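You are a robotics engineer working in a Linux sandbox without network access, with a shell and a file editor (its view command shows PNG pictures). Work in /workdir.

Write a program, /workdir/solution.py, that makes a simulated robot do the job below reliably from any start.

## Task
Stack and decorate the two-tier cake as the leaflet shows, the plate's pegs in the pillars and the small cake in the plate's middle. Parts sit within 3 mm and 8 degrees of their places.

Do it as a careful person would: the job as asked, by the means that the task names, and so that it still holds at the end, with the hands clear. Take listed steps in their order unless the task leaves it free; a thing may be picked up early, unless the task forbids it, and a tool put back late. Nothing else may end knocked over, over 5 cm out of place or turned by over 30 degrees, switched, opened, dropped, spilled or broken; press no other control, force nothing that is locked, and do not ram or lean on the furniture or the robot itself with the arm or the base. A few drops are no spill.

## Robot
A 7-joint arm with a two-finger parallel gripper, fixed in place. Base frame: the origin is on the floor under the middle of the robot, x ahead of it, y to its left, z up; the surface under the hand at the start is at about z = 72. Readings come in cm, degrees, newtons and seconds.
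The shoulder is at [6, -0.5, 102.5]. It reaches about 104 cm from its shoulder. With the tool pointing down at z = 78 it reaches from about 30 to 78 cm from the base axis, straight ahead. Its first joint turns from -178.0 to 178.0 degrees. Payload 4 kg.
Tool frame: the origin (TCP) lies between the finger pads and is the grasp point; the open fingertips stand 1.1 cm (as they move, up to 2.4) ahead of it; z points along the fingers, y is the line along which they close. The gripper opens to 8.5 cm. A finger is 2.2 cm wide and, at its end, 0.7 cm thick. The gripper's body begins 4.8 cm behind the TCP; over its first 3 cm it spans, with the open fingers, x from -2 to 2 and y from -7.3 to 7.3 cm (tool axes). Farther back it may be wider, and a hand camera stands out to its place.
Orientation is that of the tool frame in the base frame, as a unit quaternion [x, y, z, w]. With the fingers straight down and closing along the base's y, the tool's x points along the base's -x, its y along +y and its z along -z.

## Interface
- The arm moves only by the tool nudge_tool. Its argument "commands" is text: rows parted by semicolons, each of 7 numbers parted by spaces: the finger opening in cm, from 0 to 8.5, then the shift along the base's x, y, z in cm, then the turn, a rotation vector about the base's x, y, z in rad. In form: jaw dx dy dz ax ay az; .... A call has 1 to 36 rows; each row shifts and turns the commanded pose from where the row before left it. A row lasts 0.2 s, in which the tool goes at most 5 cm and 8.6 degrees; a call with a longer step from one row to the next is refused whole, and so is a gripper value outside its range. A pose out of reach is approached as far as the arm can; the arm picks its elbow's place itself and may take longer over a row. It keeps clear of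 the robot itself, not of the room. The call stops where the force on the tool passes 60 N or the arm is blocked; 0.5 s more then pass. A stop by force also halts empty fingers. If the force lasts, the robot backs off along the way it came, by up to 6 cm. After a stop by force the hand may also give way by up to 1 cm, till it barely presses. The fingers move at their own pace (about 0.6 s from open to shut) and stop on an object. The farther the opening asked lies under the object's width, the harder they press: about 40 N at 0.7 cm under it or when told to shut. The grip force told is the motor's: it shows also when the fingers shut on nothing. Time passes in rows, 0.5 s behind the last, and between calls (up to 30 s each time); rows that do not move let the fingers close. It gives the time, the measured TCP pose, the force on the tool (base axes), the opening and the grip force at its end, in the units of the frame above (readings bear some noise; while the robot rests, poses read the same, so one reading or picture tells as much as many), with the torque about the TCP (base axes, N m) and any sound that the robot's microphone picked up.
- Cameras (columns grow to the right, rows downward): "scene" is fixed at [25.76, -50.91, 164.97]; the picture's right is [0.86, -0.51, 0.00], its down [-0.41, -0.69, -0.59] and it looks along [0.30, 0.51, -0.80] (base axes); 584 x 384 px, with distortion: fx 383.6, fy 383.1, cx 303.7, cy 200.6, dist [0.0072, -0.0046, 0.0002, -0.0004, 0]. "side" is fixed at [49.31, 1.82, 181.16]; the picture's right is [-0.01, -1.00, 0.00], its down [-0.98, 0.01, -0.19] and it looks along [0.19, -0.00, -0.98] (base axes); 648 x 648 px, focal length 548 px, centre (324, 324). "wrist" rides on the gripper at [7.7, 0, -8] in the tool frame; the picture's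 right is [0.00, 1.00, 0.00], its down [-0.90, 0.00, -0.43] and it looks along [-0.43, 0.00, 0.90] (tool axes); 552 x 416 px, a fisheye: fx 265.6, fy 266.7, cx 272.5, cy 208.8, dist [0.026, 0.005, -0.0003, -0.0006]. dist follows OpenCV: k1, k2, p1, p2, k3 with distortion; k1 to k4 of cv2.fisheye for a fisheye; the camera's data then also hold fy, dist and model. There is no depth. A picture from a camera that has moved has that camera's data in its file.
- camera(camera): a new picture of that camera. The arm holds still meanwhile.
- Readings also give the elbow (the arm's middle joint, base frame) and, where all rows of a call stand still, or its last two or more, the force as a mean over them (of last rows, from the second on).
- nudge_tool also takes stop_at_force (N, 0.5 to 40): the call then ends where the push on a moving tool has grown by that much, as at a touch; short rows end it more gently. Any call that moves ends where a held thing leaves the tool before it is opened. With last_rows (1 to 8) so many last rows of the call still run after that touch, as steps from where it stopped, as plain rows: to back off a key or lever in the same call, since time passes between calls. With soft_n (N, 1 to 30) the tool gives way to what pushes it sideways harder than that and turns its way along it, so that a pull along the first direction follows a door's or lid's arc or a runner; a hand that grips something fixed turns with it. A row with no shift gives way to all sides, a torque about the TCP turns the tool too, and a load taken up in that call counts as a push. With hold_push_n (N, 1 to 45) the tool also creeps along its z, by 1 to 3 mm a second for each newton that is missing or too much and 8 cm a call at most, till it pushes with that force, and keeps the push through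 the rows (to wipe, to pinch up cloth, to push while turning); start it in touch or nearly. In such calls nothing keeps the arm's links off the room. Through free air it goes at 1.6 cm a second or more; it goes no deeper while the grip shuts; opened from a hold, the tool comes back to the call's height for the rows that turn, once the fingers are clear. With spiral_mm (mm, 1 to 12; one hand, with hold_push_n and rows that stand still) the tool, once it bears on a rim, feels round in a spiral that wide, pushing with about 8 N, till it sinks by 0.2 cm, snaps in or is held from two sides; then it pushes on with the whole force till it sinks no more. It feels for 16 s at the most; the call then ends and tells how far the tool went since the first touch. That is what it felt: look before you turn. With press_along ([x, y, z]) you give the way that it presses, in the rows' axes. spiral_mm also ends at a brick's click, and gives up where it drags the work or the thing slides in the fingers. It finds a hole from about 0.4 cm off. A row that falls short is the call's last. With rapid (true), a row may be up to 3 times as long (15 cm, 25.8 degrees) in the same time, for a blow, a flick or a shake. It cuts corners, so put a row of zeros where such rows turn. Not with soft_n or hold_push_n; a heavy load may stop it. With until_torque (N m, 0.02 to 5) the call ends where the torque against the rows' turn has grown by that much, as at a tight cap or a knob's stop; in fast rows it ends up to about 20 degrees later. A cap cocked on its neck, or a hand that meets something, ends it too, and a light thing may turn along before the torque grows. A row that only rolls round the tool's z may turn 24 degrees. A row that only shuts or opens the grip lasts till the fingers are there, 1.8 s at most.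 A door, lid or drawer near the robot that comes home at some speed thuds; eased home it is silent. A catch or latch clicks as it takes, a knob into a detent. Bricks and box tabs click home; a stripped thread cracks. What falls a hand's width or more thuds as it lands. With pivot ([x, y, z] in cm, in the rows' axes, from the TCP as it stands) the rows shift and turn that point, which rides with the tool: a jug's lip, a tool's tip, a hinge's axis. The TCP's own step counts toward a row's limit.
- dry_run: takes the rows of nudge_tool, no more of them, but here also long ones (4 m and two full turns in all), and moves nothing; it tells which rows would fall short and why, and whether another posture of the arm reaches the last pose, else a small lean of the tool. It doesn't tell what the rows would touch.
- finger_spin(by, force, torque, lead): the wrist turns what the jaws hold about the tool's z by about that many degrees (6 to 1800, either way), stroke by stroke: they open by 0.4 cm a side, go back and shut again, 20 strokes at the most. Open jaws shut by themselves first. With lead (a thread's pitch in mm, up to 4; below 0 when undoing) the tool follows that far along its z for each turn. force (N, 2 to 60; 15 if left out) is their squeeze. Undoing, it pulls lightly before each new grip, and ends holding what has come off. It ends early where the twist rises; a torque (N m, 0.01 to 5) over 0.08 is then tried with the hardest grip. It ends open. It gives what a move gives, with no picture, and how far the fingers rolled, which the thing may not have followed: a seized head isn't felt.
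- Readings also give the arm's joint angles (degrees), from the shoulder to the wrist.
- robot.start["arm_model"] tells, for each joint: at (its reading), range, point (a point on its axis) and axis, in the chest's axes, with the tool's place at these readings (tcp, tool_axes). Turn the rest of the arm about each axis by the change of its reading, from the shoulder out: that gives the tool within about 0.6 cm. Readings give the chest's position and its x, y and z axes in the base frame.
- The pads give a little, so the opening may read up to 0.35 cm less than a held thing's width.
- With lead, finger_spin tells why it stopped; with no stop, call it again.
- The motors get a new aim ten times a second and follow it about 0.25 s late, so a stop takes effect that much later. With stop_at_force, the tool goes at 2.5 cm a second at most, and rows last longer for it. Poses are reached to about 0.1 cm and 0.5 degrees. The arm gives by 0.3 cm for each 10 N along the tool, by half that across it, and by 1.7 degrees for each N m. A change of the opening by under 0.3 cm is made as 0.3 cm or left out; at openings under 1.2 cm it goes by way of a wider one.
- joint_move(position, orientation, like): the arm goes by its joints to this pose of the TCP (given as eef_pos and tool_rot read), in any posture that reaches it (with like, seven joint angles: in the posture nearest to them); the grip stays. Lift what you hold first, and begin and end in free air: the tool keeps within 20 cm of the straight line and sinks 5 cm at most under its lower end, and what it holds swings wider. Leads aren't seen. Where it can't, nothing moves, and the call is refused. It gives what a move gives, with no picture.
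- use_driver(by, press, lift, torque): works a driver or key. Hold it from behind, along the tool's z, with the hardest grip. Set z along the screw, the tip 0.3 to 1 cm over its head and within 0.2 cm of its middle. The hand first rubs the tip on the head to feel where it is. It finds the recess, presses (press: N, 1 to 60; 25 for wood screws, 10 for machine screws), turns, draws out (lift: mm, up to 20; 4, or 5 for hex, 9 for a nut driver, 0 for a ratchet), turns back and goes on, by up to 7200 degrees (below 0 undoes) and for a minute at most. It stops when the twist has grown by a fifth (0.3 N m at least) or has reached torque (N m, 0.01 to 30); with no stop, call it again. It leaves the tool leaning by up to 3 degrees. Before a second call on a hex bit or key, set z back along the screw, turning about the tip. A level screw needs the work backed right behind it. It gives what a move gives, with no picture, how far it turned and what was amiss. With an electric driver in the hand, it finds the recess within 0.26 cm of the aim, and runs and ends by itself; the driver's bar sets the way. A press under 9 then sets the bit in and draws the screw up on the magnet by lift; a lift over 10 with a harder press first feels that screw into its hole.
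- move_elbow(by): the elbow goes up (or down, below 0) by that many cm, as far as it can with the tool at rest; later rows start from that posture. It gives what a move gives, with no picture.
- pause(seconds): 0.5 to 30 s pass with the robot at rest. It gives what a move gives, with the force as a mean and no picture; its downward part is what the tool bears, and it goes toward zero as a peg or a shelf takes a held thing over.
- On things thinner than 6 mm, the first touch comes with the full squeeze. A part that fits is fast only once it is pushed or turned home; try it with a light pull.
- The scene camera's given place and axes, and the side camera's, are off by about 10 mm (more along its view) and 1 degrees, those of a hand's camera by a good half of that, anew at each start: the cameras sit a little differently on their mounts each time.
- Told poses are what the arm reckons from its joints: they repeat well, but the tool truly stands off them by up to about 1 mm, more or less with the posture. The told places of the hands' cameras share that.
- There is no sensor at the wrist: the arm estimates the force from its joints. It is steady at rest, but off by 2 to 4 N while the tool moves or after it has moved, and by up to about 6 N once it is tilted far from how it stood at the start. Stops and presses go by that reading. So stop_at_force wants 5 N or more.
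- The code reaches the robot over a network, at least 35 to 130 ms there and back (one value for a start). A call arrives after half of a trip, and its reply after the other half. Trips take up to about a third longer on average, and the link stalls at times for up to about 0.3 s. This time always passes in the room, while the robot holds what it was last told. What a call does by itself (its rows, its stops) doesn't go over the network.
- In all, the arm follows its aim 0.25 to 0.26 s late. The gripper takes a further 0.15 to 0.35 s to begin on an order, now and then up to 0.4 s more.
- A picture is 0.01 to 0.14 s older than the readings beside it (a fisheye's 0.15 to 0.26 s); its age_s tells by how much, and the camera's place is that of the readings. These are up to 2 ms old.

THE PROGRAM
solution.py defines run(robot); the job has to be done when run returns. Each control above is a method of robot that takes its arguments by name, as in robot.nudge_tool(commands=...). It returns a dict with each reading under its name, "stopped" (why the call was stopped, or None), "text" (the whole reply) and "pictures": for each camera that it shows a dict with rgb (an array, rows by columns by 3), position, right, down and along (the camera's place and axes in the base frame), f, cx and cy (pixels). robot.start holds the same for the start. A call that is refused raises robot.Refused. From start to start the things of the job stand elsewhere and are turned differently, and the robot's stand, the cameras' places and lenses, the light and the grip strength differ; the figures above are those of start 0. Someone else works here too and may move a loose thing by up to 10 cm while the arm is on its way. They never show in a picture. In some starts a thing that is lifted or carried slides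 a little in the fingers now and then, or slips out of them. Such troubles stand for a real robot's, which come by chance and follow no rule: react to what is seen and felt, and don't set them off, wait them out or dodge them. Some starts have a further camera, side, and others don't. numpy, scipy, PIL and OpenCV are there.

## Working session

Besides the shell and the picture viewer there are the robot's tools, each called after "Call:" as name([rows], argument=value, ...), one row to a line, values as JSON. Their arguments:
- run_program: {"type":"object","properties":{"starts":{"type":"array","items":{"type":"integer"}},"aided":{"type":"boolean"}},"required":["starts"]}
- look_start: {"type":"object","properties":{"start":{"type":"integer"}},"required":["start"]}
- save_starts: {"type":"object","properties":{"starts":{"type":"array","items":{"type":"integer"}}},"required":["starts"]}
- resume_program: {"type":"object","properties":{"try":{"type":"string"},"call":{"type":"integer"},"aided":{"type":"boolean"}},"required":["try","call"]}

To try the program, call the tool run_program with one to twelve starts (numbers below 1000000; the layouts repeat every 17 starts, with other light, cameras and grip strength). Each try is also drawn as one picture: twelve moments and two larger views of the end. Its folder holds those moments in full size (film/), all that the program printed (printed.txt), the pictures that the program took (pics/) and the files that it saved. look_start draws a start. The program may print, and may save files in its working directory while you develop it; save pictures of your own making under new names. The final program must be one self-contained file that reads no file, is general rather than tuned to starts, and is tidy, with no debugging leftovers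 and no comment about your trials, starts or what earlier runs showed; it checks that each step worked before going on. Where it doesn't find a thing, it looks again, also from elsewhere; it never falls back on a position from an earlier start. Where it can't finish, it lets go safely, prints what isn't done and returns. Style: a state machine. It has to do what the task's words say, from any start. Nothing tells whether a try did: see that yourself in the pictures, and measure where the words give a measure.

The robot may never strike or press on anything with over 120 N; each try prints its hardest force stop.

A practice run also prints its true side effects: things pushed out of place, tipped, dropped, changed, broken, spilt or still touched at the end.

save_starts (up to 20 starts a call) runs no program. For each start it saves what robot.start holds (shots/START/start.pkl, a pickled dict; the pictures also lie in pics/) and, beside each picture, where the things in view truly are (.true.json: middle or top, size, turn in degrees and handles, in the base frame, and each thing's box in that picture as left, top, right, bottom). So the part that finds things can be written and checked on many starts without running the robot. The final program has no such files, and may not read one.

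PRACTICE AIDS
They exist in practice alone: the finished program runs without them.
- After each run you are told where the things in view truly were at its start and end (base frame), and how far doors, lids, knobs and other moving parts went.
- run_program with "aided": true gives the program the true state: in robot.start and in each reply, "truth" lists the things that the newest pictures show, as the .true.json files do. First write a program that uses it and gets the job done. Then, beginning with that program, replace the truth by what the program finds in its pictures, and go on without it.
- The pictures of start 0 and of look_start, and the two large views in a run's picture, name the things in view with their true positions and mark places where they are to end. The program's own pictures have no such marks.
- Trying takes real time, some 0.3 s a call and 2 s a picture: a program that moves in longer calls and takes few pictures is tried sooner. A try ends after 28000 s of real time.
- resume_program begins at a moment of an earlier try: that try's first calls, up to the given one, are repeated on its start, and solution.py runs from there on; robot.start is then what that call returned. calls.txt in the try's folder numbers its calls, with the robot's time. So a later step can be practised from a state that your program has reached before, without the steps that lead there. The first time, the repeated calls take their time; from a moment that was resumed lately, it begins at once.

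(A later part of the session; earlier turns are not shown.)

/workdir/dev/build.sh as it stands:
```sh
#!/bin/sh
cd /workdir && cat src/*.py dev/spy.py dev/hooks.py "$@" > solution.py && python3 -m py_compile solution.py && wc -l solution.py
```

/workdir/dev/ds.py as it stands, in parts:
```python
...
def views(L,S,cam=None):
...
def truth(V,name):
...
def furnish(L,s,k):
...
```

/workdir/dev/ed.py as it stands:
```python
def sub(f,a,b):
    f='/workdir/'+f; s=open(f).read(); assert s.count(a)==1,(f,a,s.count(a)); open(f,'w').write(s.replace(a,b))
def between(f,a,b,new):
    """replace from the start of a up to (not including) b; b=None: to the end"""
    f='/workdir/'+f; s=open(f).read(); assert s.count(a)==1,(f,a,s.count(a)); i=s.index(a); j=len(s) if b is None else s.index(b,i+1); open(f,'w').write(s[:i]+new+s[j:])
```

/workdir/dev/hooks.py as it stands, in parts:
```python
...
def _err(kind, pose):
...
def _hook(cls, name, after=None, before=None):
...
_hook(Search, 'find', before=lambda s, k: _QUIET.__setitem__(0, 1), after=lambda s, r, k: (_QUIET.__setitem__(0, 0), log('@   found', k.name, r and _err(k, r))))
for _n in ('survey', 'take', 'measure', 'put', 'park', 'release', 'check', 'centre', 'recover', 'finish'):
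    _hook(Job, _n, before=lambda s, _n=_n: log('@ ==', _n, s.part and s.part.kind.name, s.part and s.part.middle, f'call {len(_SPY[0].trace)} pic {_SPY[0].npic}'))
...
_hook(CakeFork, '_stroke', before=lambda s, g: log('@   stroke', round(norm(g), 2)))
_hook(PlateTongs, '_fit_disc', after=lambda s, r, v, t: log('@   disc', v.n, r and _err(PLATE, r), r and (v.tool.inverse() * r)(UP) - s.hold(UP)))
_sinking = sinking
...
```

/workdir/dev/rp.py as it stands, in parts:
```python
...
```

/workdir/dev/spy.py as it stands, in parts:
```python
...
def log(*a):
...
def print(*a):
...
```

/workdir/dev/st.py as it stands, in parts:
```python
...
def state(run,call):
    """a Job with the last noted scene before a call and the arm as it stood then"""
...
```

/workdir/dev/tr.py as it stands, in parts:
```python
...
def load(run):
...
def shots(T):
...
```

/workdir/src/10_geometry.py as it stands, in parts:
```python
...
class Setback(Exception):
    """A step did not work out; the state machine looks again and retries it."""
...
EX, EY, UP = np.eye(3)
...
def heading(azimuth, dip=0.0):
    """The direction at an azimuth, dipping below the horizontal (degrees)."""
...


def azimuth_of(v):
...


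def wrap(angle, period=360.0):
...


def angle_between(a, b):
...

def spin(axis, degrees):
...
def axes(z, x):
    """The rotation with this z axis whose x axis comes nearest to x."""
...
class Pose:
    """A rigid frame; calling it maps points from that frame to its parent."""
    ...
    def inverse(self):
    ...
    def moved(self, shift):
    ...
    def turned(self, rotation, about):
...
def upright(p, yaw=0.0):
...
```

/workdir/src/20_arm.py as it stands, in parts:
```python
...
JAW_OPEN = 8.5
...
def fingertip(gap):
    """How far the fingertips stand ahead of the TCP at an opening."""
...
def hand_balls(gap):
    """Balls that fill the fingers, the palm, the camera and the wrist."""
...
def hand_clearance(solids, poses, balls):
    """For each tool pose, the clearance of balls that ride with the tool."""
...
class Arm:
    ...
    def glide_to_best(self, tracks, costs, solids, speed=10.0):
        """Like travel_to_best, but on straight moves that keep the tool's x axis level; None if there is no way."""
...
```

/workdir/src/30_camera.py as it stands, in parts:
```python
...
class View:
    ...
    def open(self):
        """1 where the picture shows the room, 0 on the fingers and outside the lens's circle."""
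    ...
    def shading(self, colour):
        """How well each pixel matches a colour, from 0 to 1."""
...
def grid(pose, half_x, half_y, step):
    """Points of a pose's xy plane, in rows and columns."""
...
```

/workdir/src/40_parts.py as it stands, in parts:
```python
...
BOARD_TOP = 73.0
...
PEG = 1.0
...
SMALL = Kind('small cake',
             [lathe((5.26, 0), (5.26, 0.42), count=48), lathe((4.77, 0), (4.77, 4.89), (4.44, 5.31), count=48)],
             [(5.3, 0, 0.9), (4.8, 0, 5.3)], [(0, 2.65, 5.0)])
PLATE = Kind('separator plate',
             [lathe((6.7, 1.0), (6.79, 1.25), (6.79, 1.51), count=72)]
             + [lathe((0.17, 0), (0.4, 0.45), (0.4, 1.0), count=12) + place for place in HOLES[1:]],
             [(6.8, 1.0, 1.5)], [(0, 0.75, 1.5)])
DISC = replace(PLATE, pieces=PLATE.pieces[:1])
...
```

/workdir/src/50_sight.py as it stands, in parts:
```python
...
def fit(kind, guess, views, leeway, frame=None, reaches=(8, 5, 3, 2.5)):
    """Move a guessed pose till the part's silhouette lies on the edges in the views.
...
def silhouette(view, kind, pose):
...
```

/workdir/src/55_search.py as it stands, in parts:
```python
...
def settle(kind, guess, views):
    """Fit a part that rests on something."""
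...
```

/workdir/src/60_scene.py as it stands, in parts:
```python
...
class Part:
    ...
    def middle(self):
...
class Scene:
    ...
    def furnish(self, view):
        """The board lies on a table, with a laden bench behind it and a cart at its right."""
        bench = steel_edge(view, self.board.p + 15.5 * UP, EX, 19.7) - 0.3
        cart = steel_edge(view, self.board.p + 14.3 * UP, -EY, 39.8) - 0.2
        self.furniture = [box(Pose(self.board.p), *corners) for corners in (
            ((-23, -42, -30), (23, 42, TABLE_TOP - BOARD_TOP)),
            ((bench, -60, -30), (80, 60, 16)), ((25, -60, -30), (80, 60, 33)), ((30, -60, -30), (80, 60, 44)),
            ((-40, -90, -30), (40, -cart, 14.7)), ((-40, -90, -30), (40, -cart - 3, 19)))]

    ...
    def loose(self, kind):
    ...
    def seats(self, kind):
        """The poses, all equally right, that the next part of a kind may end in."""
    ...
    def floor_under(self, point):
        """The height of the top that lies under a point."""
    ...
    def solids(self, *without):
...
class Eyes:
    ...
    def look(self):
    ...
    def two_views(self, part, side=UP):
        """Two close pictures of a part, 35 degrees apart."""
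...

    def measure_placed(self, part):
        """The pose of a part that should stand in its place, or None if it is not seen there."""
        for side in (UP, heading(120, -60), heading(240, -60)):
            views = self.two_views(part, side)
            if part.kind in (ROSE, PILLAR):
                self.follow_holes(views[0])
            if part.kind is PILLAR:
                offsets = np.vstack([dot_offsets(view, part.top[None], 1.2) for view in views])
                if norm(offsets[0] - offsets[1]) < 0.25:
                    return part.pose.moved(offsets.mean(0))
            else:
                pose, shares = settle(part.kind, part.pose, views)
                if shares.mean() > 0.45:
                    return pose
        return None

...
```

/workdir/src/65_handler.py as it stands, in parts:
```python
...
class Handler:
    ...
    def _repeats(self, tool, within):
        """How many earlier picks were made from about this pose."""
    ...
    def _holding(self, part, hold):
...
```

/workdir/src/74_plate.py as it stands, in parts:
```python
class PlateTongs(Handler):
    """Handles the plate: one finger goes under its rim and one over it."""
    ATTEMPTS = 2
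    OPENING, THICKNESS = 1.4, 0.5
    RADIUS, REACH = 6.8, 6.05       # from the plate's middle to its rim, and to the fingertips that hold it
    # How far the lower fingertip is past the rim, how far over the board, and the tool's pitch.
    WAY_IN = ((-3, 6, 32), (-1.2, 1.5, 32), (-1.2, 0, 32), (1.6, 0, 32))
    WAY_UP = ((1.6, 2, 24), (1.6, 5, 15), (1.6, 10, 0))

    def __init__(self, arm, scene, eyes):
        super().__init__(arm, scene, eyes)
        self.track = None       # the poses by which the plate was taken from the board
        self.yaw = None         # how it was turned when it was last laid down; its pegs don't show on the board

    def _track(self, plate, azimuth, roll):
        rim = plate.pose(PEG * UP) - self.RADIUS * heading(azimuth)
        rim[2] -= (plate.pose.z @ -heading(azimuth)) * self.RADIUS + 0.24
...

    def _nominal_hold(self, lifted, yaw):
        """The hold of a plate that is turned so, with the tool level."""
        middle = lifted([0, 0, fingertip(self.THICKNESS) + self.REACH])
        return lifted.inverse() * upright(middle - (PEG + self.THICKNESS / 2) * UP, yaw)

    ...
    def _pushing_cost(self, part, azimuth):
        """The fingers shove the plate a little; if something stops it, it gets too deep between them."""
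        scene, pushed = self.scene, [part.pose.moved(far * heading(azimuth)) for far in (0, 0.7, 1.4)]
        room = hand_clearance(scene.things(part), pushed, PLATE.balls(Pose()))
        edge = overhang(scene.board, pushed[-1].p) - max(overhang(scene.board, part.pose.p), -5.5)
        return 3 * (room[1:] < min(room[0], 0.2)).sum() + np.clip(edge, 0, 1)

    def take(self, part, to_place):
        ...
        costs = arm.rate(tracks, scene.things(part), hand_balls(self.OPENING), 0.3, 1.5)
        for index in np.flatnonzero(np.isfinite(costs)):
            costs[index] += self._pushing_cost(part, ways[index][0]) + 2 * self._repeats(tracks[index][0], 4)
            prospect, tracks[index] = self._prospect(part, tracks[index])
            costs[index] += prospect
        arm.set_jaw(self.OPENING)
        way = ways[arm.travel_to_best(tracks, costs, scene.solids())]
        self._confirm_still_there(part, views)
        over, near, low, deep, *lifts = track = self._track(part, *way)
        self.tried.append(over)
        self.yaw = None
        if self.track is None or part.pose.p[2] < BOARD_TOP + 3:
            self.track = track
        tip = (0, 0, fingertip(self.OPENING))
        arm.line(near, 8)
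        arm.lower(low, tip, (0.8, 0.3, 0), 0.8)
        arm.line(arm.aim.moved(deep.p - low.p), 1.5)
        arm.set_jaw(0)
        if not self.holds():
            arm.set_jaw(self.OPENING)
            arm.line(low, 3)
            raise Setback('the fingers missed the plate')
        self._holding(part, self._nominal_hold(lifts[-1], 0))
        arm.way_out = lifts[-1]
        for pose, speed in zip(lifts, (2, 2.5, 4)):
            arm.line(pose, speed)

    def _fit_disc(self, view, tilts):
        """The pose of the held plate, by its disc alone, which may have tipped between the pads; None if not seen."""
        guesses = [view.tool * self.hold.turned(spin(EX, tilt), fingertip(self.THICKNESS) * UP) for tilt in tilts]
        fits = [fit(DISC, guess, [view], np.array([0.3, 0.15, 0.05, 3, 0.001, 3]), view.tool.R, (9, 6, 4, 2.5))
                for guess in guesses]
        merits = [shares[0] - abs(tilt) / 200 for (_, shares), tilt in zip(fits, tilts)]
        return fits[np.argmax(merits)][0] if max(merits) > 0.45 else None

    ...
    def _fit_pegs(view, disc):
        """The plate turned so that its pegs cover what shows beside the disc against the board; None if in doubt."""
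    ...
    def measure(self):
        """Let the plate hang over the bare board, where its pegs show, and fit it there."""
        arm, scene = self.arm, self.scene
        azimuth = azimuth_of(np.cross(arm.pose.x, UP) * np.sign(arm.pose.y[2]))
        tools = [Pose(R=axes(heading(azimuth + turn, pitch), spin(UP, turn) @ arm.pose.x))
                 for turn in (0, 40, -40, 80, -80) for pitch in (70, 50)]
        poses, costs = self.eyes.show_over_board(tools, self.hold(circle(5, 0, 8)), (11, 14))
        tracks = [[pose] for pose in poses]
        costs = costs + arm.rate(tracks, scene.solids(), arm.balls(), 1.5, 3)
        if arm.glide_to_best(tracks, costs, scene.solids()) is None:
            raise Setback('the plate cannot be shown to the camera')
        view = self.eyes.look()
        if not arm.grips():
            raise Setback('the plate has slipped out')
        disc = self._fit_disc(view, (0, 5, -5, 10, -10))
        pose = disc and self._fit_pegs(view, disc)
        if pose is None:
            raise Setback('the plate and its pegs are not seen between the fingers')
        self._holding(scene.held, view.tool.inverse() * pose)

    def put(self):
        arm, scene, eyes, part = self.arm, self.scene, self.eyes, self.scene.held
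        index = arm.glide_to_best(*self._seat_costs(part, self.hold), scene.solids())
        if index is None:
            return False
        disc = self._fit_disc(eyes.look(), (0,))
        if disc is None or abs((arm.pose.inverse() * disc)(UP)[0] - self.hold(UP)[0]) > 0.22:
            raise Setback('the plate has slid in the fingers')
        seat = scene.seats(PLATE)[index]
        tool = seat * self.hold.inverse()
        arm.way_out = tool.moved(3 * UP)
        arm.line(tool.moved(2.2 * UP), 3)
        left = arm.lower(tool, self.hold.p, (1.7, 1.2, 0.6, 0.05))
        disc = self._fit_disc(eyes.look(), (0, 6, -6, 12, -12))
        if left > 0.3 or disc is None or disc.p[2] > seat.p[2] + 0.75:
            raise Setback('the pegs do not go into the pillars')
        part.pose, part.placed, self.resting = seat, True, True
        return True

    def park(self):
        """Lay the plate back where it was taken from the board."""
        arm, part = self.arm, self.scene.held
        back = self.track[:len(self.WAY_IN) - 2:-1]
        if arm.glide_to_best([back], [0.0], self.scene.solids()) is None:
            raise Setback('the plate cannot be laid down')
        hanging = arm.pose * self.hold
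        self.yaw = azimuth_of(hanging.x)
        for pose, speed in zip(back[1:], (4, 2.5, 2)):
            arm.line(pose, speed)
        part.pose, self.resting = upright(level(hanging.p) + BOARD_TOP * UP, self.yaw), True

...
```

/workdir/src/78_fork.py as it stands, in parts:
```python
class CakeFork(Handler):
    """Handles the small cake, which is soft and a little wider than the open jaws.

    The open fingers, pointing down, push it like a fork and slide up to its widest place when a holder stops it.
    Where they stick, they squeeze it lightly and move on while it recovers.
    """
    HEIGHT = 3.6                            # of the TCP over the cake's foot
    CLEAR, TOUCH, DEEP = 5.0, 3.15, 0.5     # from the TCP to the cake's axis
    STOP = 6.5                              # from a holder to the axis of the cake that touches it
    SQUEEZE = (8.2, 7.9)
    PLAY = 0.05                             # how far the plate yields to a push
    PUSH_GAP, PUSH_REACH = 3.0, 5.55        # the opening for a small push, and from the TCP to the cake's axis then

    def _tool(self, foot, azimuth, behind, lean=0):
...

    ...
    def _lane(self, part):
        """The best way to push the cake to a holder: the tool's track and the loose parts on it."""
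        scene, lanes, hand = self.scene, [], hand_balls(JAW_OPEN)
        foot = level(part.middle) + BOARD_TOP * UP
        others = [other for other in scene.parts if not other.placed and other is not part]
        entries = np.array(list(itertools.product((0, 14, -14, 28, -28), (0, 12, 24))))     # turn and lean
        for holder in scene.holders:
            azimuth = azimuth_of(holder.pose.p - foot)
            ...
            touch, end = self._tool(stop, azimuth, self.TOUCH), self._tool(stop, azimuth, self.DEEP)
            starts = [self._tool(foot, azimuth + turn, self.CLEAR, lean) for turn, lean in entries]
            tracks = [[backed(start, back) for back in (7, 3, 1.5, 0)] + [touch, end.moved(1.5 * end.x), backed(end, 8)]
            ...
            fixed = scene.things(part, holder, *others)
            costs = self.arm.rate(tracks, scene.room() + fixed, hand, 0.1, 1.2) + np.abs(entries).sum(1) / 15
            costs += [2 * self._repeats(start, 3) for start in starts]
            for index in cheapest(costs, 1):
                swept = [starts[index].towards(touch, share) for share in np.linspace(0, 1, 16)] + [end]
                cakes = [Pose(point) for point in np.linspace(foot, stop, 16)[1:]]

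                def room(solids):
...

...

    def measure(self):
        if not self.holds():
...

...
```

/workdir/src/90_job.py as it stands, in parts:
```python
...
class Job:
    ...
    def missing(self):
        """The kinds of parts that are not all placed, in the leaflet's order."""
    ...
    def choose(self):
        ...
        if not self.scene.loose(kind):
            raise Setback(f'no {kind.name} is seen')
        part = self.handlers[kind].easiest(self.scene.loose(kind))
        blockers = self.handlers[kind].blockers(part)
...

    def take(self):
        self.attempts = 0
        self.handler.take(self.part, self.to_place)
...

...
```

```bash
cd /workdir && cat > /tmp/e.py <<'EOF'
import sys; sys.path.insert(0,'/workdir/dev')
from rp import *
D=pickle.load(open('/workdir/dev/plates3.pkl','rb'))
class A: pass
for d in D:
    if not d['first'] and 'start47' not in d['run']: continue
    cam,V=views(L,d['shots']); cam.correction=Pose(*d['cal']); cam.doubt=0.25; v=V[0]; t=truth(v,'separator plate')[0]
    h=PlateTongs(None,None,None); lifted=Pose(R=axes(EX,np.sign(v.tool.y[2])*-EY if True else EY))
    if np.sign(lifted.y[2])!=np.sign(v.tool.y[2]): lifted=Pose(R=axes(EX,-lifted.x))
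    h.hold=h._nominal_hold(lifted,0)
    tilts=np.arange(-15,21,5); s=np.sign(v.tool.y[2])
    fits=[fit(DISC,v.tool*h.hold.turned(spin(EX,s*tilt),fingertip(.5)*UP),[v],np.array([0.3,0.15,0.05,3,0.001,3]),v.tool.R,(9,6,4,2.5)) for tilt in tilts]
    pitch=np.degrees(np.arcsin(-v.tool.z[2])); sh=np.array([f[1][0] for f in fits]); b=(sh-abs(tilts)/200).argmax(); p=fits[b][0]
    print(d['run'][:3],d['run'][9:],d['n'],'true %3.0f'%(t['tilt']-pitch),'fit %5.1f'%(angle_between(p.z,UP)-pitch),((PLATE.middle(p)-t['centre'])@v.tool.R).round(2),sh.round(2),h._fit_pegs(v,p) is not None)
EOF
python3 /tmp/e.py
```

```text
034 0 60 true  -3 fit  -3.0 [ 0.11 -0.   -0.07] [0.36 0.47 1.   0.62 0.99 0.4  0.25 0.12] True
034 1 66 true  -4 fit  -3.6 [-0.02  0.01 -0.08] [0.36 0.54 0.98 0.52 0.97 0.35 0.21 0.14] True
034 2 75 true  -2 fit  -1.1 [ 0.   -0.1   0.02] [0.36 0.47 0.96 0.99 0.49 0.37 0.23 0.16] True
034 3 88 true   0 fit   0.5 [0.05 0.11 0.06] [0.34 0.41 0.49 1.   0.98 0.41 0.3  0.23] True
034 5 56 true  -2 fit  -0.6 [ 0.03 -0.09  0.06] [0.3  0.42 0.6  1.   0.44 0.43 0.26 0.17] True
034 5 66 true  -4 fit   0.6 [ 0.08 -0.32 -0.14] [0.36 0.45 0.99 0.98 0.43 0.41 0.23 0.14] True
034 6 77 true   0 fit  -0.0 [ 0.06  0.09 -0.03] [0.29 0.38 0.99 1.   0.98 0.41 0.32 0.21] True
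035 0 59 true  -3 fit  -3.3 [ 0.06  0.03 -0.15] [0.38 0.47 1.   0.53 0.49 0.41 0.2  0.11] True
035 0 69 true  -3 fit  -2.5 [ 0.07  0.08 -0.07] [0.34 0.47 0.99 0.82 0.98 0.4  0.25 0.14] True
035 7 73 true  -4 fit  -3.8 [-0.02  0.1   0.01] [0.37 0.51 1.   0.52 0.03 0.29 0.21 0.1 ] True
035 8 63 true  -3 fit  -2.7 [ 0.07  0.   -0.05] [0.39 0.48 1.   0.69 0.45 0.41 0.22 0.11] True
035 8 71 true  -6 fit  -5.1 [ 0.16 -0.03 -0.2 ] [0.38 0.46 1.   0.45 0.28 0.25 0.17 0.08] True
035 9 58 true   0 fit   0.2 [0.07 0.1  0.11] [0.22 0.39 0.5  1.   1.   0.47 0.26 0.19] True
036 0 57 true  -4 fit  -3.7 [ 0.   -0.04 -0.15] [0.38 0.47 0.99 0.57 0.97 0.41 0.19 0.1 ] True
036 0 67 true  -4 fit  -4.1 [ 0.16  0.04 -0.16] [0.37 0.49 1.   0.53 0.28 0.34 0.17 0.09] True
036 10 70 true  -3 fit  -2.6 [ 0.08  0.01 -0.02] [0.36 0.42 1.   1.   0.99 0.45 0.24 0.12] True
036 10 89 true   2 fit   0.8 [-0.02  0.12 -0.13] [0.31 0.32 0.48 1.   0.99 0.4  0.3  0.24] True
036 11 69 true  -1 fit  -0.2 [ 0.07 -0.05  0.02] [0.28 0.4  0.96 1.   0.46 0.43 0.26 0.19] True
036 11 88 true  -0 fit   0.1 [ 0.05 -0.06 -0.08] [0.19 0.39 0.94 1.   0.48 0.43 0.28 0.16] True
036 11 98 true  -0 fit   0.1 [ 0.05  0.03 -0.01] [0.19 0.4  0.95 1.   0.51 0.43 0.28 0.17] True
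036 11 108 true  -1 fit   0.0 [ 0.03 -0.01 -0.04] [0.3  0.39 0.96 1.   0.51 0.43 0.26 0.21] True
036 7 68 true  -4 fit  -3.3 [-0.02  0.04 -0.07] [0.34 0.47 1.   0.99 0.96 0.33 0.23 0.11] True
036 8 60 true  -4 fit  -3.0 [ 0.06  0.04 -0.08] [0.42 0.47 1.   0.61 0.46 0.4  0.19 0.12] True
036 9 58 true  -0 fit   0.1 [0.05 0.15 0.12] [0.3  0.39 0.5  1.   1.   0.46 0.26 0.18] True
036 9 68 true  -1 fit  -0.3 [0.1  0.12 0.03] [0.34 0.41 1.   1.   0.99 0.43 0.28 0.18] True
036 9 78 true   0 fit  -0.1 [ 0.08  0.09 -0.01] [0.32 0.42 0.51 1.   0.99 0.39 0.31 0.21] True
036 9 88 true  -0 fit  -0.1 [0.06 0.12 0.07] [0.32 0.4  0.99 1.   0.99 0.4  0.3  0.21] True
036 9 98 true  -0 fit   0.1 [0.07 0.06 0.04] [0.26 0.39 0.49 1.   1.   0.4  0.28 0.18] True
039 0 56 true  -3 fit  -2.6 [ 0.12 -0.05 -0.06] [0.34 0.48 0.99 0.47 0.97 0.4  0.25 0.12] True
039 0 66 true  -7 fit  -6.6 [ 0.11 -0.02 -0.22] [0.43 1.   1.   0.45 0.02 0.   0.   0.  ] True
039 12 76 true  -2 fit  -2.3 [-0.02  0.06  0.15] [0.33 0.47 0.99 0.58 0.99 0.45 0.22 0.15] True
039 12 86 true  -5 fit  -4.8 [ 0.04 -0.02 -0.11] [0.38 0.5  0.99 0.52 0.44 0.26 0.16 0.08] True
039 13 59 true  -3 fit  -3.3 [ 0.06  0.04 -0.18] [0.38 0.44 1.   1.   0.46 0.03 0.   0.  ] True
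039 15 60 true  -3 fit  -1.2 [ 0.12 -0.18 -0.11] [0.34 0.44 0.99 1.   0.47 0.39 0.24 0.15] True
039 15 70 true -42 fit  -0.2 [ 2.43 10.66 -5.67] [0.02 0.03 0.   0.   0.   0.   0.01 0.01] False
039 15 80 true  -8 fit  -7.7 [ 0.11  0.06 -0.23] [0.42 1.   1.   0.39 0.04 0.02 0.   0.  ] False
039 15 93 true   0 fit   0.4 [ 0.05  0.1  -0.19] [0.27 0.4  0.92 1.   0.51 0.46 0.31 0.19] True
039 16 59 true  -4 fit  -1.0 [-0.02 -0.37 -0.23] [0.33 0.5  0.97 0.95 0.4  0.34 0.21 0.13] True
039 9 58 true   0 fit   0.3 [0.09 0.06 0.05] [0.26 0.38 0.48 1.   1.   0.47 0.28 0.15] True
039 9 68 true   2 fit   1.5 [ 0.12  0.12 -0.03] [0.27 0.36 0.48 1.   0.98 0.42 0.3  0.25] True
039 9 78 true   0 fit  -0.2 [ 0.11  0.13 -0.01] [0.32 0.41 0.54 1.   0.99 0.41 0.31 0.15] True
039 9 97 true  -0 fit   0.3 [0.06 0.19 0.09] [0.26 0.37 0.54 1.   1.   0.48 0.27 0.18] True
039 9 107 true  -0 fit   0.2 [0.07 0.09 0.46] [0.3  0.35 0.51 1.   1.   0.4  0.35 0.19] True
039 9 117 true   0 fit   0.1 [0.05 0.02 1.06] [0.31 0.35 0.48 1.   1.   0.4  0.41 0.18] True
039 9 127 true   0 fit   0.1 [0.04 0.09 0.99] [0.32 0.4  0.49 0.99 1.   0.43 0.33 0.18] True
040 12 76 true  -2 fit  -2.2 [-0.03  0.04  0.1 ] [0.38 0.49 0.99 0.66 0.99 0.44 0.24 0.15] True
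040 12 86 true  -3 fit   1.6 [ 0.04 -0.41 -0.07] [0.34 0.46 0.99 0.57 1.   0.4  0.2  0.14] False
040 34 59 true  -0 fit  -0.3 [-0.02  0.04  0.04] [0.26 0.43 0.97 0.98 0.51 0.43 0.29 0.17] True
040 34 69 true  -1 fit  -0.6 [0.12 0.04 0.1 ] [0.29 0.42 0.99 0.99 0.63 0.34 0.25 0.19] True
040 39 56 true   1 fit   1.4 [ 0.06 -0.01 -0.05] [0.25 0.33 0.43 1.   1.   0.48 0.4  0.25] True
040 39 66 true   1 fit  -1.9 [ 0.03  0.42 -0.13] [0.32 0.41 0.93 0.93 0.51 0.45 0.3  0.18] True
040 41 66 true   2 fit   0.9 [ 0.01  0.17 -0.06] [0.23 0.38 0.48 0.99 0.51 0.42 0.31 0.22] True
040 47 56 true  14 fit   3.8 [-0.32  1.46  0.13] [0.12 0.14 0.25 0.76 0.45 0.71 0.69 0.5 ] True
040 47 58 true  14 fit   4.5 [-0.3   1.37  0.1 ] [0.19 0.17 0.55 0.85 0.49 0.62 0.6  0.47] True
040 9 58 true   0 fit   0.2 [0.06 0.08 0.04] [0.28 0.38 0.49 1.   1.   0.46 0.26 0.15] True
040 9 68 true   1 fit   1.4 [0.06 0.1  0.  ] [0.27 0.35 0.49 1.   1.   0.44 0.35 0.21] True
```

```bash
cd /workdir && cat > /tmp/e.py <<'EOF'
import sys; sys.path.insert(0,'/workdir/dev')
from rp import *
D=pickle.load(open('/workdir/dev/plates3.pkl','rb'))
def pegs(view, discs):
    covered = np.max([silhouette(view, DISC, disc) for disc in discs], axis=0)
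    evidence = (1 - cv2.dilate(covered, np.ones((3, 3), np.uint8))) * view.open * (1 - 2 * view.shading(is_green))
    turns = np.tile(np.arange(90), len(discs))
    poses = [disc * upright((0, 0, 0), turn) for disc in discs for turn in range(90)]
    scores = np.array([(silhouette(view, PLATE, pose) * evidence).sum() for pose in poses])
    best = scores.argmax()
    other=max(scores[np.abs(wrap(turns - turns[best], 90)) > 8].max(), 0)
    return fit(PLATE, poses[best], [view], np.array([0.3, 0.2, 0.1, 3, 3, 2]), view.tool.R, (4, 3, 2.5)), scores.reshape(-1,90).max(1).round(), scores[best]-other
for d in D:
    cam,V=views(L,d['shots']); cam.correction=Pose(*d['cal']); cam.doubt=0.25; v=V[0]; t=truth(v,'separator plate')[0]
    h=PlateTongs(None,None,None); lifted=Pose(R=axes(EX,-EY))
    if np.sign(lifted.y[2])!=np.sign(v.tool.y[2]): lifted=Pose(R=axes(EX,-lifted.x))
    h.hold=h._nominal_hold(lifted,0)
    tilts=(0,-3,3,-6,6,-9); s=np.sign(v.tool.y[2])
    fits=[fit(DISC,v.tool*h.hold.turned(spin(EX,s*tilt),fingertip(.5)*UP),[v],np.array([0.3,0.15,0.05,3,0.001,3]),v.tool.R,(9,6,4,2.5)) for tilt in tilts]
    pitch=np.degrees(np.arcsin(-v.tool.z[2])); discs=[f[0] for f in fits if f[1][0]>0.88]
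    if not discs: print(d['run'],d['n'],'none'); continue
    (p,sh),sc,margin=pegs(v,discs)
    old=h._fit_disc(v,(0,5,-5,10,-10)); old=old and h._fit_pegs(v,old)
    e=((PLATE.middle(p)-t['centre'])@v.tool.R); dt=angle_between(p.z,UP)-t['tilt']; dy=old and wrap(azimuth_of(p.R.T@old.x),90)
    if abs(e[1])>0.2 or abs(dt)>1.6 or margin<70 or old is None or abs(dy)>1.5:
      print(d['run'][:3],d['run'][9:],d['n'],'true %3.0f'%(t['tilt']-pitch),'dtilt %4.1f'%dt,e.round(2),'%.2f'%sh[0],[round(angle_between(q.z,UP)-pitch) for q in discs],sc,'margin %.0f'%margin,old and 'old %.1f dyaw %.1f'%(angle_between(old.z,UP)-t['tilt'],dy))
EOF
python3 /tmp/e.py
```

```text
034 2 75 true  -2 dtilt -1.3 [0.   0.23 0.1 ] 0.87 [-1, -3, -4, -5] [109. 106. 117.  90.] margin 53 old -0.6 dyaw -0.5
036 11 98 true  -0 dtilt -0.5 [0.05 0.12 0.06] 0.88 [0, 0, 1, -3] [122. 124.  65.  89.] margin 59 old -0.1 dyaw 0.8
039_start15 70 none
039 15 80 true  -8 dtilt  0.5 [ 0.1   0.06 -0.24] 0.99 [-8, -8] [60. 61.] margin 45 None
039 15 81 true  -7 dtilt  0.1 [ 0.12  0.05 -0.3 ] 1.00 [-7, -7] [68. 68.] margin 44 None
039 15 82 true  -7 dtilt  0.7 [ 0.14  0.08 -0.32] 0.99 [-6, -6] [76. 76.] margin 43 None
039 15 83 true  -6 dtilt  0.3 [ 0.12  0.08 -0.37] 0.98 [1, -6, -6, -6] [-27.  69.  67.  67.] margin 45 None
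040 12 86 true  -3 dtilt  0.3 [0.03 0.02 0.01] 0.91 [-3, 2, -3] [163.  12. 163.] margin 163 None
040 39 66 true   1 dtilt -2.8 [ 0.06  0.44 -0.1 ] 0.80 [-2, -2, -3] [212. 213. 192.] margin 164 old -2.8 dyaw -0.1
040_start47 56 none
040_start47 58 none
```

```bash
cd /workdir && python3 - <<'EOF'
import sys; sys.path.insert(0,'dev')
from ed import *
P='src/74_plate.py'; F='src/78_fork.py'; S='src/60_scene.py'; J='src/90_job.py'
between(P,'''    def _fit_disc(''','''    def measure(self):''','''    def _fit_discs(self, view, holds, least):
        """The poses of the plate near these holds that the outline of its disc confirms, the likeliest first."""
        leeway = np.array([0.3, 0.15, 0.05, 3, 0.001, 3])
        fits = [fit(DISC, view.tool * hold, [view], leeway, view.tool.R, (9, 6, 4, 2.5)) for hold in holds]
        merits = np.array([shares[0] - 0.015 * number for number, (_, shares) in enumerate(fits)])
        return [fits[number][0] for number in np.argsort(-merits) if fits[number][1][0] > least]

    def _tipped(self, hold, angle):
        """A hold with the plate's far side lifted by an angle, as it is when the pads have less of its rim."""
        side = np.sign(hold.z[1])
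        return hold.turned(spin(EX, -side * angle), fingertip(self.THICKNESS) * UP).moved(0.033 * max(angle, 0) * UP)

    @staticmethod
    def _fit_pegs(view, discs):
        """One of the discs, turned so that its pegs cover what shows beside it against the board; None if in doubt."""
        covered = np.max([silhouette(view, DISC, disc) for disc in discs], axis=0)
        evidence = (1 - cv2.dilate(covered, np.ones((3, 3), np.uint8))) * view.open * (1 - 2 * view.shading(is_green))
        turns = np.tile(np.arange(90), len(discs))
        poses = [disc * upright((0, 0, 0), turn) for disc in discs for turn in range(90)]
        scores = np.array([(silhouette(view, PLATE, pose) * evidence).sum() for pose in poses])
        best = scores.argmax()
        if scores[best] < max(scores[np.abs(wrap(turns - turns[best], 90)) > 8].max(), 0) + 35:
            return None
        return fit(PLATE, poses[best], [view], np.array([0.3, 0.2, 0.1, 3, 3, 2]), view.tool.R, (4, 3, 2.5))[0]

''')
between(P,'''        disc = self._fit_disc(view, (0, 5''','''        if pose is None:''','''        level_hold = self._nominal_hold(self.lifted, 0)
        level_hold = level_hold.moved((self.hold.p - level_hold.p)[0] * EX)
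        discs = self._fit_discs(view, [self._tipped(level_hold, angle) for angle in (0, 3, -3, 6, -6, 9)], 0.88)
        pose = self._fit_pegs(view, discs) if discs else None
''')
sub(P,'''        disc = self._fit_disc(eyes.look(), (0,))
        if disc is None or abs((arm.pose.inverse() * disc)(UP)[0] - self.hold(UP)[0]) > 0.22:
''','''        discs = self._fit_discs(eyes.look(), [self.hold], 0.45)
        if not discs or abs((arm.pose.inverse() * discs[0])(UP)[0] - self.hold(UP)[0]) > 0.22:
''')
sub(P,'''        disc = self._fit_disc(eyes.look(), (0, 6, -6, 12, -12))
        if left > 0.3 or disc is None or disc.p[2] > seat.p[2] + 0.75:
''','''        discs = self._fit_discs(eyes.look(), [self._tipped(self.hold, angle) for angle in (0, 6, -6, 12, -12)], 0.45)
        if left > 0.3 or not discs or discs[0].p[2] > seat.p[2] + 0.75:
''')
between(P,'''    WAY_IN = (''','''    def _nominal_hold''','''    FROM_BOARD = ((-3, 6, 32), (-1.2, 1.5, 32), (-1.2, 0, 32), (1.6, 0, 32), (1.6, 2, 24), (1.6, 5, 15), (1.6, 10, 0))
    FROM_PILLARS = ((-5, 2, 0), (-1.2, 1.5, 0), (-1.2, -0.2, 0), (0.75, -0.2, 0), (0.75, 1, 0), (0.75, 2, 0), (0.75, 4, 0))

    def __init__(self, arm, scene, eyes):
        super().__init__(arm, scene, eyes)
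        self.way_back = None    # the poses by which the plate was lifted off the board, from the last to the first
        self.lifted = None      # the level tool pose in which its last pick ended
        self.yaw = None         # how it was turned when it was last laid down; its pegs don't show on the board

    @staticmethod
    def _lies_low(plate):
        return plate.pose.p[2] < BOARD_TOP + 3

    def _track(self, plate, azimuth, roll):
        way, steps = heading(azimuth), self.FROM_BOARD if self._lies_low(plate) else self.FROM_PILLARS
        rim = plate.pose(PEG * UP) - self.RADIUS * way
        rim[2] += (plate.pose.z @ way) * self.RADIUS - 0.24
        rim[2] = max(rim[2], self.scene.floor_under(rim + 1.2 * way) + 0.76)
        lower_tip = np.array([0, 0, fingertip(self.OPENING)])
        return [Pose(rim + past * way + over * UP + self.OPENING / 2 * heading(azimuth, pitch - 90),
                     axes(heading(azimuth, pitch), roll * heading(azimuth + 90))) * Pose(-lower_tip)
                for past, over, pitch in steps]

''')
sub(P,'''        scene, pushed = self.scene,''','''        if not self._lies_low(part):
            return 0.0
        scene, pushed = self.scene,''')
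sub(P,'''        self.yaw = None
        if self.track is None or part.pose.p[2] < BOARD_TOP + 3:
            self.track = track
''','''        self.yaw, self.lifted = None, lifts[-1]
        if self._lies_low(part):
            self.way_back = lifts[::-1] + [deep]
''')
sub(P,"over, near, low, deep, *lifts = track = self._track","over, near, low, deep, *lifts = self._track")
sub(P,"self._holding(part, self._nominal_hold(lifts[-1], 0))\n        arm.way_out = lifts[-1]","self._holding(part, self._nominal_hold(self.lifted, 0))\n        arm.way_out = self.lifted")
sub(P,'''        back = self.track[:len(self.WAY_IN) - 2:-1]
        if arm.glide_to_best([back], [0.0], self.scene.solids()) is None:
''','''        back = [pose if pose.y @ UP * self.lifted.y[2] > 0 else pose * upright((0, 0, 0), 180) for pose in self.way_back or []]
        if not back or arm.glide_to_best([back], [0.0], self.scene.solids()) is None:
''')
# the fork
sub(F,'''    CLEAR, TOUCH, DEEP = 5.0, 3.15, 0.5     # from the TCP to the cake's axis
''','''    TOUCH, DEEP = 3.15, 0.5                 # from the TCP to the cake's axis
''')
sub(F,'''        entries = np.array(list(itertools.product((0, 14, -14, 28, -28), (0, 12, 24))))     # turn and lean
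''','''        entries = list(itertools.product((0, 7, -7, 14, -14, 28, -28), (5.0, 4.3), (0, 12, 24, 32)))
''')
sub(F,'''azimuth + turn, self.CLEAR, lean) for turn, lean in entries]''','''azimuth + turn, behind, lean) for turn, behind, lean in entries]''')
sub(F,'''hand, 0.1, 1.2) + np.abs(entries).sum(1) / 15
            costs += [2 * self._repeats(start, 3) for start in starts]
''','''hand, 0.1, 1.2)
            for index in np.flatnonzero(np.isfinite(costs)):
                (turn, behind, lean), beside = entries[index], hand_clearance(cake, tracks[index][:4], hand).min()
                costs[index] += (abs(turn) + lean) / 15 + 5 - behind + 2 * self._repeats(starts[index], 3)
                costs[index] += 5 * max(0.3 - beside, 0) if beside > -0.1 else np.inf
''')
sub(F,'''        scene, lanes, hand = self.scene, [], hand_balls(JAW_OPEN)
''','''        scene, lanes, hand, cake = self.scene, [], hand_balls(JAW_OPEN), SMALL.solids(part.pose)
''')
sub(S,'''            ((-40, -90, -30), (40, -cart, 14.7)), ((-40, -90, -30), (40, -cart - 3, 19)))]''','''            ((-40, -90, -30), (40, -cart - 0.8, 14)), ((-40, -90, 10.5), (40, -cart, 14.7)),
            ((-40, -90, -30), (40, -cart - 3, 19)))]''')
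sub(S,'''    def measure_placed(self, part):''','''    def find_on_tower(self, kind):
        """The pose of a part that has been left at or beside its place, or None."""
        seat = self.scene.seats(kind)[0]
        views = self.two_views(Part(kind, seat))
        fits = [settle(kind, seat.moved(shift), views) for shift in grid(Pose(), 4, 4, 1).reshape(-1, 3)]
        pose, shares = max(fits, key=lambda result: result[1].min())
        return pose if shares.min() > 0.6 else None

    def measure_placed(self, part):''')
sub(J,'''            raise Setback(f'no {kind.name} is seen')
''','''            return self.search
''')
sub(J,'''    def take(self):
''','''    def search(self):
        """Look on the tower for a part that is not seen on the table; the small cake need only be centred there."""
        kind = self.missing()[0]
        pose = self.eyes.find_on_tower(kind)
        if pose is None:
            raise Setback(f'no {kind.name} is seen')
        self.scene.parts.append(Part(kind, pose, kind is SMALL))
        self.centred &= kind is not SMALL
        return self.choose

    def take(self):
''')
h=open('dev/hooks.py').read()
h=h.replace("_hook(PlateTongs, '_fit_disc', after=lambda s, r, v, t: log('@   disc', v.n, r and _err(PLATE, r), r and (v.tool.inverse() * r)(UP) - s.hold(UP)))","_hook(PlateTongs, '_fit_discs', after=lambda s, r, v, *a: log('@   disc', v.n, len(r), r and _err(PLATE, r[0]), r and (v.tool.inverse() * r[0])(UP) - s.hold(UP)))\n_hook(Eyes, 'find_on_tower', before=lambda s, k: _QUIET.__setitem__(0, 1), after=lambda s, r, k: (_QUIET.__setitem__(0, 0), log('@   on tower', k.name, r and _err(k, r))))").replace("'survey', 'take',","'survey', 'search', 'take',")
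open('dev/hooks.py','w').write(h)
EOF
sed -n 1,45p src/74_plate.py; sed -n 1,80p src/10_geometry.py; cat dev/res.sh dev/resume.py
```

```text
class PlateTongs(Handler):
    """Handles the plate: one finger goes under its rim and one over it."""
    ATTEMPTS = 2
    OPENING, THICKNESS = 1.4, 0.5
    RADIUS, REACH = 6.8, 6.05       # from the plate's middle to its rim, and to the fingertips that hold it
    # How far the lower fingertip is past the rim, how far over the board, and the tool's pitch.
    FROM_BOARD = ((-3, 6, 32), (-1.2, 1.5, 32), (-1.2, 0, 32), (1.6, 0, 32), (1.6, 2, 24), (1.6, 5, 15), (1.6, 10, 0))
    FROM_PILLARS = ((-5, 2, 0), (-1.2, 1.5, 0), (-1.2, -0.2, 0), (0.75, -0.2, 0), (0.75, 1, 0), (0.75, 2, 0), (0.75, 4, 0))

    def __init__(self, arm, scene, eyes):
        super().__init__(arm, scene, eyes)
        self.way_back = None    # the poses by which the plate was lifted off the board, from the last to the first
        self.lifted = None      # the level tool pose in which its last pick ended
        self.yaw = None         # how it was turned when it was last laid down; its pegs don't show on the board

    @staticmethod
    def _lies_low(plate):
        return plate.pose.p[2] < BOARD_TOP + 3

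    def _track(self, plate, azimuth, roll):
        way, steps = heading(azimuth), self.FROM_BOARD if self._lies_low(plate) else self.FROM_PILLARS
        rim = plate.pose(PEG * UP) - self.RADIUS * way
        rim[2] += (plate.pose.z @ way) * self.RADIUS - 0.24
        rim[2] = max(rim[2], self.scene.floor_under(rim + 1.2 * way) + 0.76)
        lower_tip = np.array([0, 0, fingertip(self.OPENING)])
        return [Pose(rim + past * way + over * UP + self.OPENING / 2 * heading(azimuth, pitch - 90),
                     axes(heading(azimuth, pitch), roll * heading(azimuth + 90))) * Pose(-lower_tip)
                for past, over, pitch in steps]

    def _nominal_hold(self, lifted, yaw):
        """The hold of a plate that is turned so, with the tool level."""
        middle = lifted([0, 0, fingertip(self.THICKNESS) + self.REACH])
        return lifted.inverse() * upright(middle - (PEG + self.THICKNESS / 2) * UP, yaw)

    def _seat_costs(self, part, hold):
        """The tracks (hover, seat, retreat) that put the plate on the pillars, and their costs."""
        tools = [seat * hold.inverse() for seat in self.scene.seats(PLATE)]
        tracks = [[tool.moved(3 * UP), tool, tool.moved(-4 * unit(level(tool.z))), tool.moved(-8 * unit(level(tool.z)))]
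                  for tool in tools]
        return tracks, self.arm.rate(tracks, self.scene.solids(part), hand_balls(self.THICKNESS), 0.22, 0.8)

    def _prospect(self, part, track):
        """The mean cost of going on from a pick to the pillars, for the turns that the plate may have, and that way."""
"""Stack and decorate the two-tier cake with one arm and its wrist camera.

The job is a state machine (class Job). Lengths are in cm, in the robot's base frame
unless a frame is named. A part's own frame has its origin in the middle of its foot
and its z along its upright axis.
"""
import itertools
import math
from dataclasses import dataclass, replace

import cv2
import numpy as np
from scipy.optimize import least_squares
from scipy.spatial.transform import Rotation


class Setback(Exception):
    """A step did not work out; the state machine looks again and retries it."""


# ---------------------------------------------------------------------- geometry

EX, EY, UP = np.eye(3)


def norm(v):
    return np.linalg.norm(v, axis=-1)


def unit(v):
    v = np.asarray(v, float)
    return v / np.maximum(norm(v), 1e-12)[..., None]


def level(v):
    """The horizontal part of a vector."""
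    return np.asarray(v, float) * [1, 1, 0]


def heading(azimuth, dip=0.0):
    """The direction at an azimuth, dipping below the horizontal (degrees)."""
    a, d = math.radians(azimuth), math.radians(dip)
    return np.array([math.cos(a) * math.cos(d), math.sin(a) * math.cos(d), -math.sin(d)])


def azimuth_of(v):
    return math.degrees(math.atan2(v[1], v[0]))


def wrap(angle, period=360.0):
    return (angle + period / 2) % period - period / 2


def angle_between(a, b):
    return math.degrees(math.acos(np.clip(unit(a) @ unit(b), -1, 1)))


def spin(axis, degrees):
    return Rotation.from_rotvec(unit(axis) * math.radians(degrees)).as_matrix()


def axes(z, x):
    """The rotation with this z axis whose x axis comes nearest to x."""
    z = unit(z)
    x = unit(x - z * np.dot(x, z))
    return np.column_stack([x, np.cross(z, x), z])


def circle(radius, z=0.0, count=48):
    a = np.arange(count) * 2 * np.pi / count
    return np.column_stack([radius * np.cos(a), radius * np.sin(a), np.full(count, float(z))])


def cheapest(costs, count):
    """The indices of the lowest finite costs, in order."""
    return [int(index) for index in np.argsort(costs)[:count] if np.isfinite(costs[index])]


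class Pose:
    """A rigid frame; calling it maps points from that frame to its parent."""
#!/bin/sh
# usage: res.sh run call
cd /workdir && echo "_resume('$1', $2)" > /tmp/res_args.py && sh dev/build.sh dev/resume.py /tmp/res_args.py


# ---- development: go on from a saved state
def _resume(run, call):
    notes = _pickle.load(open(f'/workdir/runs/{run}/notes.pkl', 'rb'))
    first = _pickle.load(open(f'/workdir/runs/{run}/trace.pkl', 'rb'))[0][2]
    _, _, board, parts, corr, gain, centred = [n for n in notes if n[0] == 'state' and n[1] == call][0]
    kinds = {k.name: k for k in (LARGE, *Job.ORDER)}; init = Job.__init__; _BASE[0] = call
    def start(job, robot):
        robot.start = {**first, **robot.pause(seconds=0.5), 'arm_model': first['arm_model']}
        now, robot.start = robot.start, first; robot.trace[0] = ('start', {}, first)
        init(job, robot); job.arm._read(now); job.arm.aim = job.arm.pose; job.arm.jaw = min(now['finger_gap'], 8.5)
        sc = job.scene; sc.set_board(Pose(*board)); globals()['steel_edge'] = lambda v, m, o, n: [(19.7,43.9),(21,41.5),(22.4,43.1),(19.9,44),(19.7,43.8),(19.7,40.2),(21.2,42.8),(19.7,43.1),(20.3,43.3),(19.7,44.4),(20.4,41.6),(19.7,43.4),(19.7,40.2),(20.4,41.5),(19.7,41),(19.7,44.3),(21.6,41.2)][int(run.split('start')[1]) % 17][int(n > 30)]; sc.furnish(None); sc.unseen = []
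        sc.parts = [Part(kinds[k], Pose(p, R), placed) for k, p, R, placed in parts]; sc.large = sc.parts[0]
        cam = job.eyes.camera; cam.correction = Pose(*corr); cam.gain = gain; cam.doubt = 0.25; job.centred = centred
        robot.notes.append(('cal', *corr)); log('@ calibrated before')
        def once(): del job.survey; return job.choose
        job.survey = once
    Job.__init__ = start
```

```bash
cd /workdir && python3 - <<'EOF'
import sys; sys.path.insert(0,'dev')
from ed import *
P='src/74_plate.py'
sub(P,'''        back = [pose if pose.y @ UP * self.lifted.y[2] > 0 else pose * upright((0, 0, 0), 180) for pose in self.way_back or []]
        if not back or arm.glide_to_best''','''        back = [pose * upright((0, 0, 0), 0 if pose.y[2] * self.lifted.y[2] > 0 else 180) for pose in self.way_back]
        if arm.glide_to_best''')
EOF
cat > /tmp/e.py <<'EOF'
import sys; sys.path.insert(0,'/workdir/dev')
from rp import *
D=pickle.load(open('/workdir/dev/plates3.pkl','rb')); E=[]
for d in D:
    cam,V=views(L,d['shots']); cam.correction=Pose(*d['cal']); cam.doubt=0.25; v=V[0]; t=truth(v,'separator plate')[0]
    h=PlateTongs(None,None,None); lifted=Pose(R=axes(EX,-EY))
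    if np.sign(lifted.y[2])!=np.sign(v.tool.y[2]): lifted=Pose(R=axes(EX,-lifted.x))
    lh=h._nominal_hold(lifted,0)
    discs=h._fit_discs(v,[h._tipped(lh, angle) for angle in (0, 3, -3, 6, -6, 9)], 0.88); p=h._fit_pegs(v,discs) if discs else None
    if p is None: print(d['run'],d['n'],'none'); continue
    e=((PLATE.middle(p)-t['centre'])@v.tool.R); dt=angle_between(p.z,UP)-t['tilt']
    if abs(e[2])<0.4: E.append([*e,dt])
    if abs(e).max()>0.2 or abs(dt)>1.6: print(d['run'],d['n'],e.round(2),round(dt,1))
E=np.array(E); print(len(E),E.mean(0),E.std(0))
EOF
python3 /tmp/e.py; cat > /tmp/c.py <<'EOF'
import sys; sys.path.insert(0,'/workdir/dev')
from st import *
import time
for run,call in (('040_start34',532),('039_start0',520),('039_start12',686),('039_start13',500),('039_start16',500)):
    job=state(run,call); scene=job.scene; h=job.handlers[SMALL]; part=scene.loose(SMALL)[0]
    S=tr.shots(tr.load(f'/workdir/runs/{run}/trace.pkl'))[:1]; cam,V=views(L,S); scene.furnish(V[0])
    for k in range(3):
      t0=time.process_time()
      try:
        t,bl=h._lane(part); print(run,t[3].p-scene.board.p,t[3].z,t[3].x,[b.kind.name for b in bl],hand_clearance(scene.room(),t,hand_balls(8.5)).round(1),round(time.process_time()-t0,1)); h.tried.append(t[3])
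      except Setback as e: print(run,e)
EOF
python3 /tmp/c.py; sh dev/res.sh 040_start47 498
```

```text
035_start7 73 [-0.02  0.1   0.21] -0.1
035_start9 58 [0.04 0.1  0.21] 0.0
036_start11 69 [0.08 0.02 0.2 ] 0.1
039_start12 76 [-0.05  0.06  0.24] -0.1
039_start15 70 none
039_start9 107 [0.02 0.09 0.43] 0.2
039_start9 117 [0.06 0.01 1.18] 0.0
039_start9 127 [0.05 0.09 0.99] -0.1
039_start9 130 [0.03 0.06 0.94] 0.3
040_start12 76 [-0.09  0.04  0.26] -0.2
040_start12 86 [0.01 0.02 0.2 ] 0.3
040_start12 87 [0.04 0.01 0.25] 0.0
040_start39 66 [ 0.06  0.44 -0.  ] -2.7
040_start47 56 none
040_start47 58 none
56 [0.06 0.05 0.04 0.1 ] [0.05 0.07 0.1  0.5 ]
040_start34 [ -6.04 -41.9    3.6 ] [ 0.   -0.41 -0.91] [-0.    0.91 -0.41] [] [ 3.3  2.2  1.6  1.   2.5  2.5 10.5] 0.4
040_start34 [ -7.09 -41.08   3.6 ] [-0.05 -0.2  -0.98] [ 0.23  0.95 -0.21] [] [ 1.6  0.8  0.7  0.3  2.5  2.5 10.5] 0.4
040_start34 [ -6.04 -41.9    3.6 ] [ 0.   -0.41 -0.91] [-0.    0.91 -0.41] [] [ 3.3  2.2  1.6  1.   2.5  2.5 10.5] 0.4
039_start0 [ -5.99 -41.89   3.6 ] [ 0.   -0.41 -0.91] [-0.    0.91 -0.41] [] [ 2.9  1.9  1.2  0.6  2.5  2.5 10.5] 0.4
039_start0 [ -5.99 -41.89   3.6 ] [ 0.   -0.41 -0.91] [-0.    0.91 -0.41] [] [ 2.9  1.9  1.2  0.6  2.5  2.5 10.5] 0.4
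039_start0 [ -5.99 -41.89   3.6 ] [ 0.   -0.41 -0.91] [-0.    0.91 -0.41] [] [ 2.9  1.9  1.2  0.6  2.5  2.5 10.5] 0.4
039_start12 [ -3.69 -36.77   3.6 ] [-0.02 -0.21 -0.98] [ 0.09  0.97 -0.21] [] [ 2.8  2.1  1.1  0.7  2.5  2.5 10.5] 0.5
039_start12 [ -2.47 -36.74   3.6 ] [ 0.06 -0.4  -0.91] [-0.14  0.9  -0.41] [] [ 3.8  2.9  2.3  1.7  2.5  2.5 10.5] 0.5
039_start12 [ -4.88 -36.51   3.6 ] [-0.14 -0.38 -0.91] [ 0.3   0.86 -0.41] [] [ 3.1  2.2  1.6  1.1  2.5  2.5 10.5] 0.5
039_start13 [-16.91 -35.75   3.6 ] [-0.13 -0.16 -0.98] [ 0.61  0.77 -0.21] [] [ 1.5  0.8  0.8  0.8  2.5  2.5 10.5] 0.5
039_start13 [-15.58 -35.75   3.6 ] [ 0.  0. -1.] [0.41 0.91 0.  ] [] [ 1.   0.9  0.7  0.7  2.5  2.5 10.5] 0.5
039_start13 [-17.76 -34.88   3.6 ] [-0.32 -0.25 -0.91] [ 0.72  0.56 -0.41] [] [ 2.3  1.3  1.3  1.3  2.5  2.5 10.5] 0.5
039_start16 [ -7.59 -33.37   3.6 ] [ 0.  0. -1.] [0.34 0.94 0.  ] ['heart'] [ 4.9  4.4  4.   2.5  2.5  2.5 10.5] 0.6
039_start16 [ -9.65 -31.97   3.6 ] [ 0.  0. -1.] [0.75 0.66 0.  ] ['heart'] [3.8 3.7 3.7 2.5 2.5 2.5 9.5] 0.6
039_start16 [ -7.59 -33.37   3.6 ] [-0.14 -0.38 -0.91] [ 0.31  0.86 -0.41] ['heart'] [ 8.2  4.9  3.5  2.1  2.5  2.5 10.5] 0.6
2426 solution.py
```

Call:
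resume_program(try="040_start47", call=498, aided=true)

```text
start 47: the program ran to its end; ended at 1399 s after 512 calls; force stops 0; side effects: none; picture: runs/041_start47/film.png
truly, at the start (base frame, cm): large iced cake middle [54.2, -9.8, 76.8], turned 150.0 degrees; cake pillar middle [36.7, 6.7, 74.1], turned 92.0 degrees; cake pillar middle [59.4, 15.4, 77.2], turned -89.0 degrees; cake pillar middle [54.7, 15.8, 74.1], turned 3.0 degrees; cake pillar middle [36.3, 2.5, 74.1], turned -72.0 degrees; sugar rose middle [43.4, -29.2, 75.3], turned -36.0 degrees; separator plate middle [39.0, 19.9, 73.7], turned -20.0 degrees; small iced cake middle [35.0, -42.1, 75.6], turned -135.0 degrees; sugar wreath middle [59.8, -34.3, 73.6], turned -173.0 degrees; heart topper middle [52.9, -39.1, 73.7], turned -18.0 degrees; green prep board middle [48.7, -10.3, 73.6], turned -89.0 degrees; two-tier cake leaflet middle [82.5, -1.7, 100.6], turned -89.0 degrees
truly, at the end (base frame, cm): large iced cake middle [54.5, -9.7, 76.8], turned 150.0 degrees; cake pillar middle [53.2, -5.1, 82.7], turned 54.0 degrees; cake pillar middle [55.8, -14.4, 82.7], turned 97.0 degrees; cake pillar middle [49.9, -10.9, 82.7], turned 91.0 degrees; sugar rose middle [54.4, -9.7, 81.0], turned -12.0 degrees; separator plate middle [54.4, -9.7, 86.4], turned -30.0 degrees; small iced cake middle [54.6, -9.7, 89.8], turned -129.0 degrees; sugar wreath middle [54.7, -9.7, 93.1], turned -135.0 degrees; heart topper middle [54.6, -9.8, 94.2], turned 151.0 degrees; two-tier cake leaflet middle [82.5, -1.7, 100.6], turned -89.0 degrees; green prep board middle [48.8, -10.2, 73.6], turned -89.0 degrees
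truly, parts that move: pasta roller crank turns from 0 (shut) to 360 (open) degrees: -0 at the start, -0 to -0 on the way, -0 at the end; pasta roller front roll turns from 0 (shut) to 360 (open) degrees: 0 at the start, 0 to 0 on the way, 0 at the end; pasta roller back roll turns from 0 (shut) to 360 (open) degrees: -0 at the start, -0 to -0 on the way, -0 at the end; cooking apple basket slides from 0 (shut) to 250 (open) mm: 0 at the start, 0 to 0 on the way, 0 at the end
Setback: no separator plate is seen.
Setback: the heart misses its hole.
Setback: the heart does not go in.
Setback: the heart misses its hole.
The cake is stacked and decorated.
```

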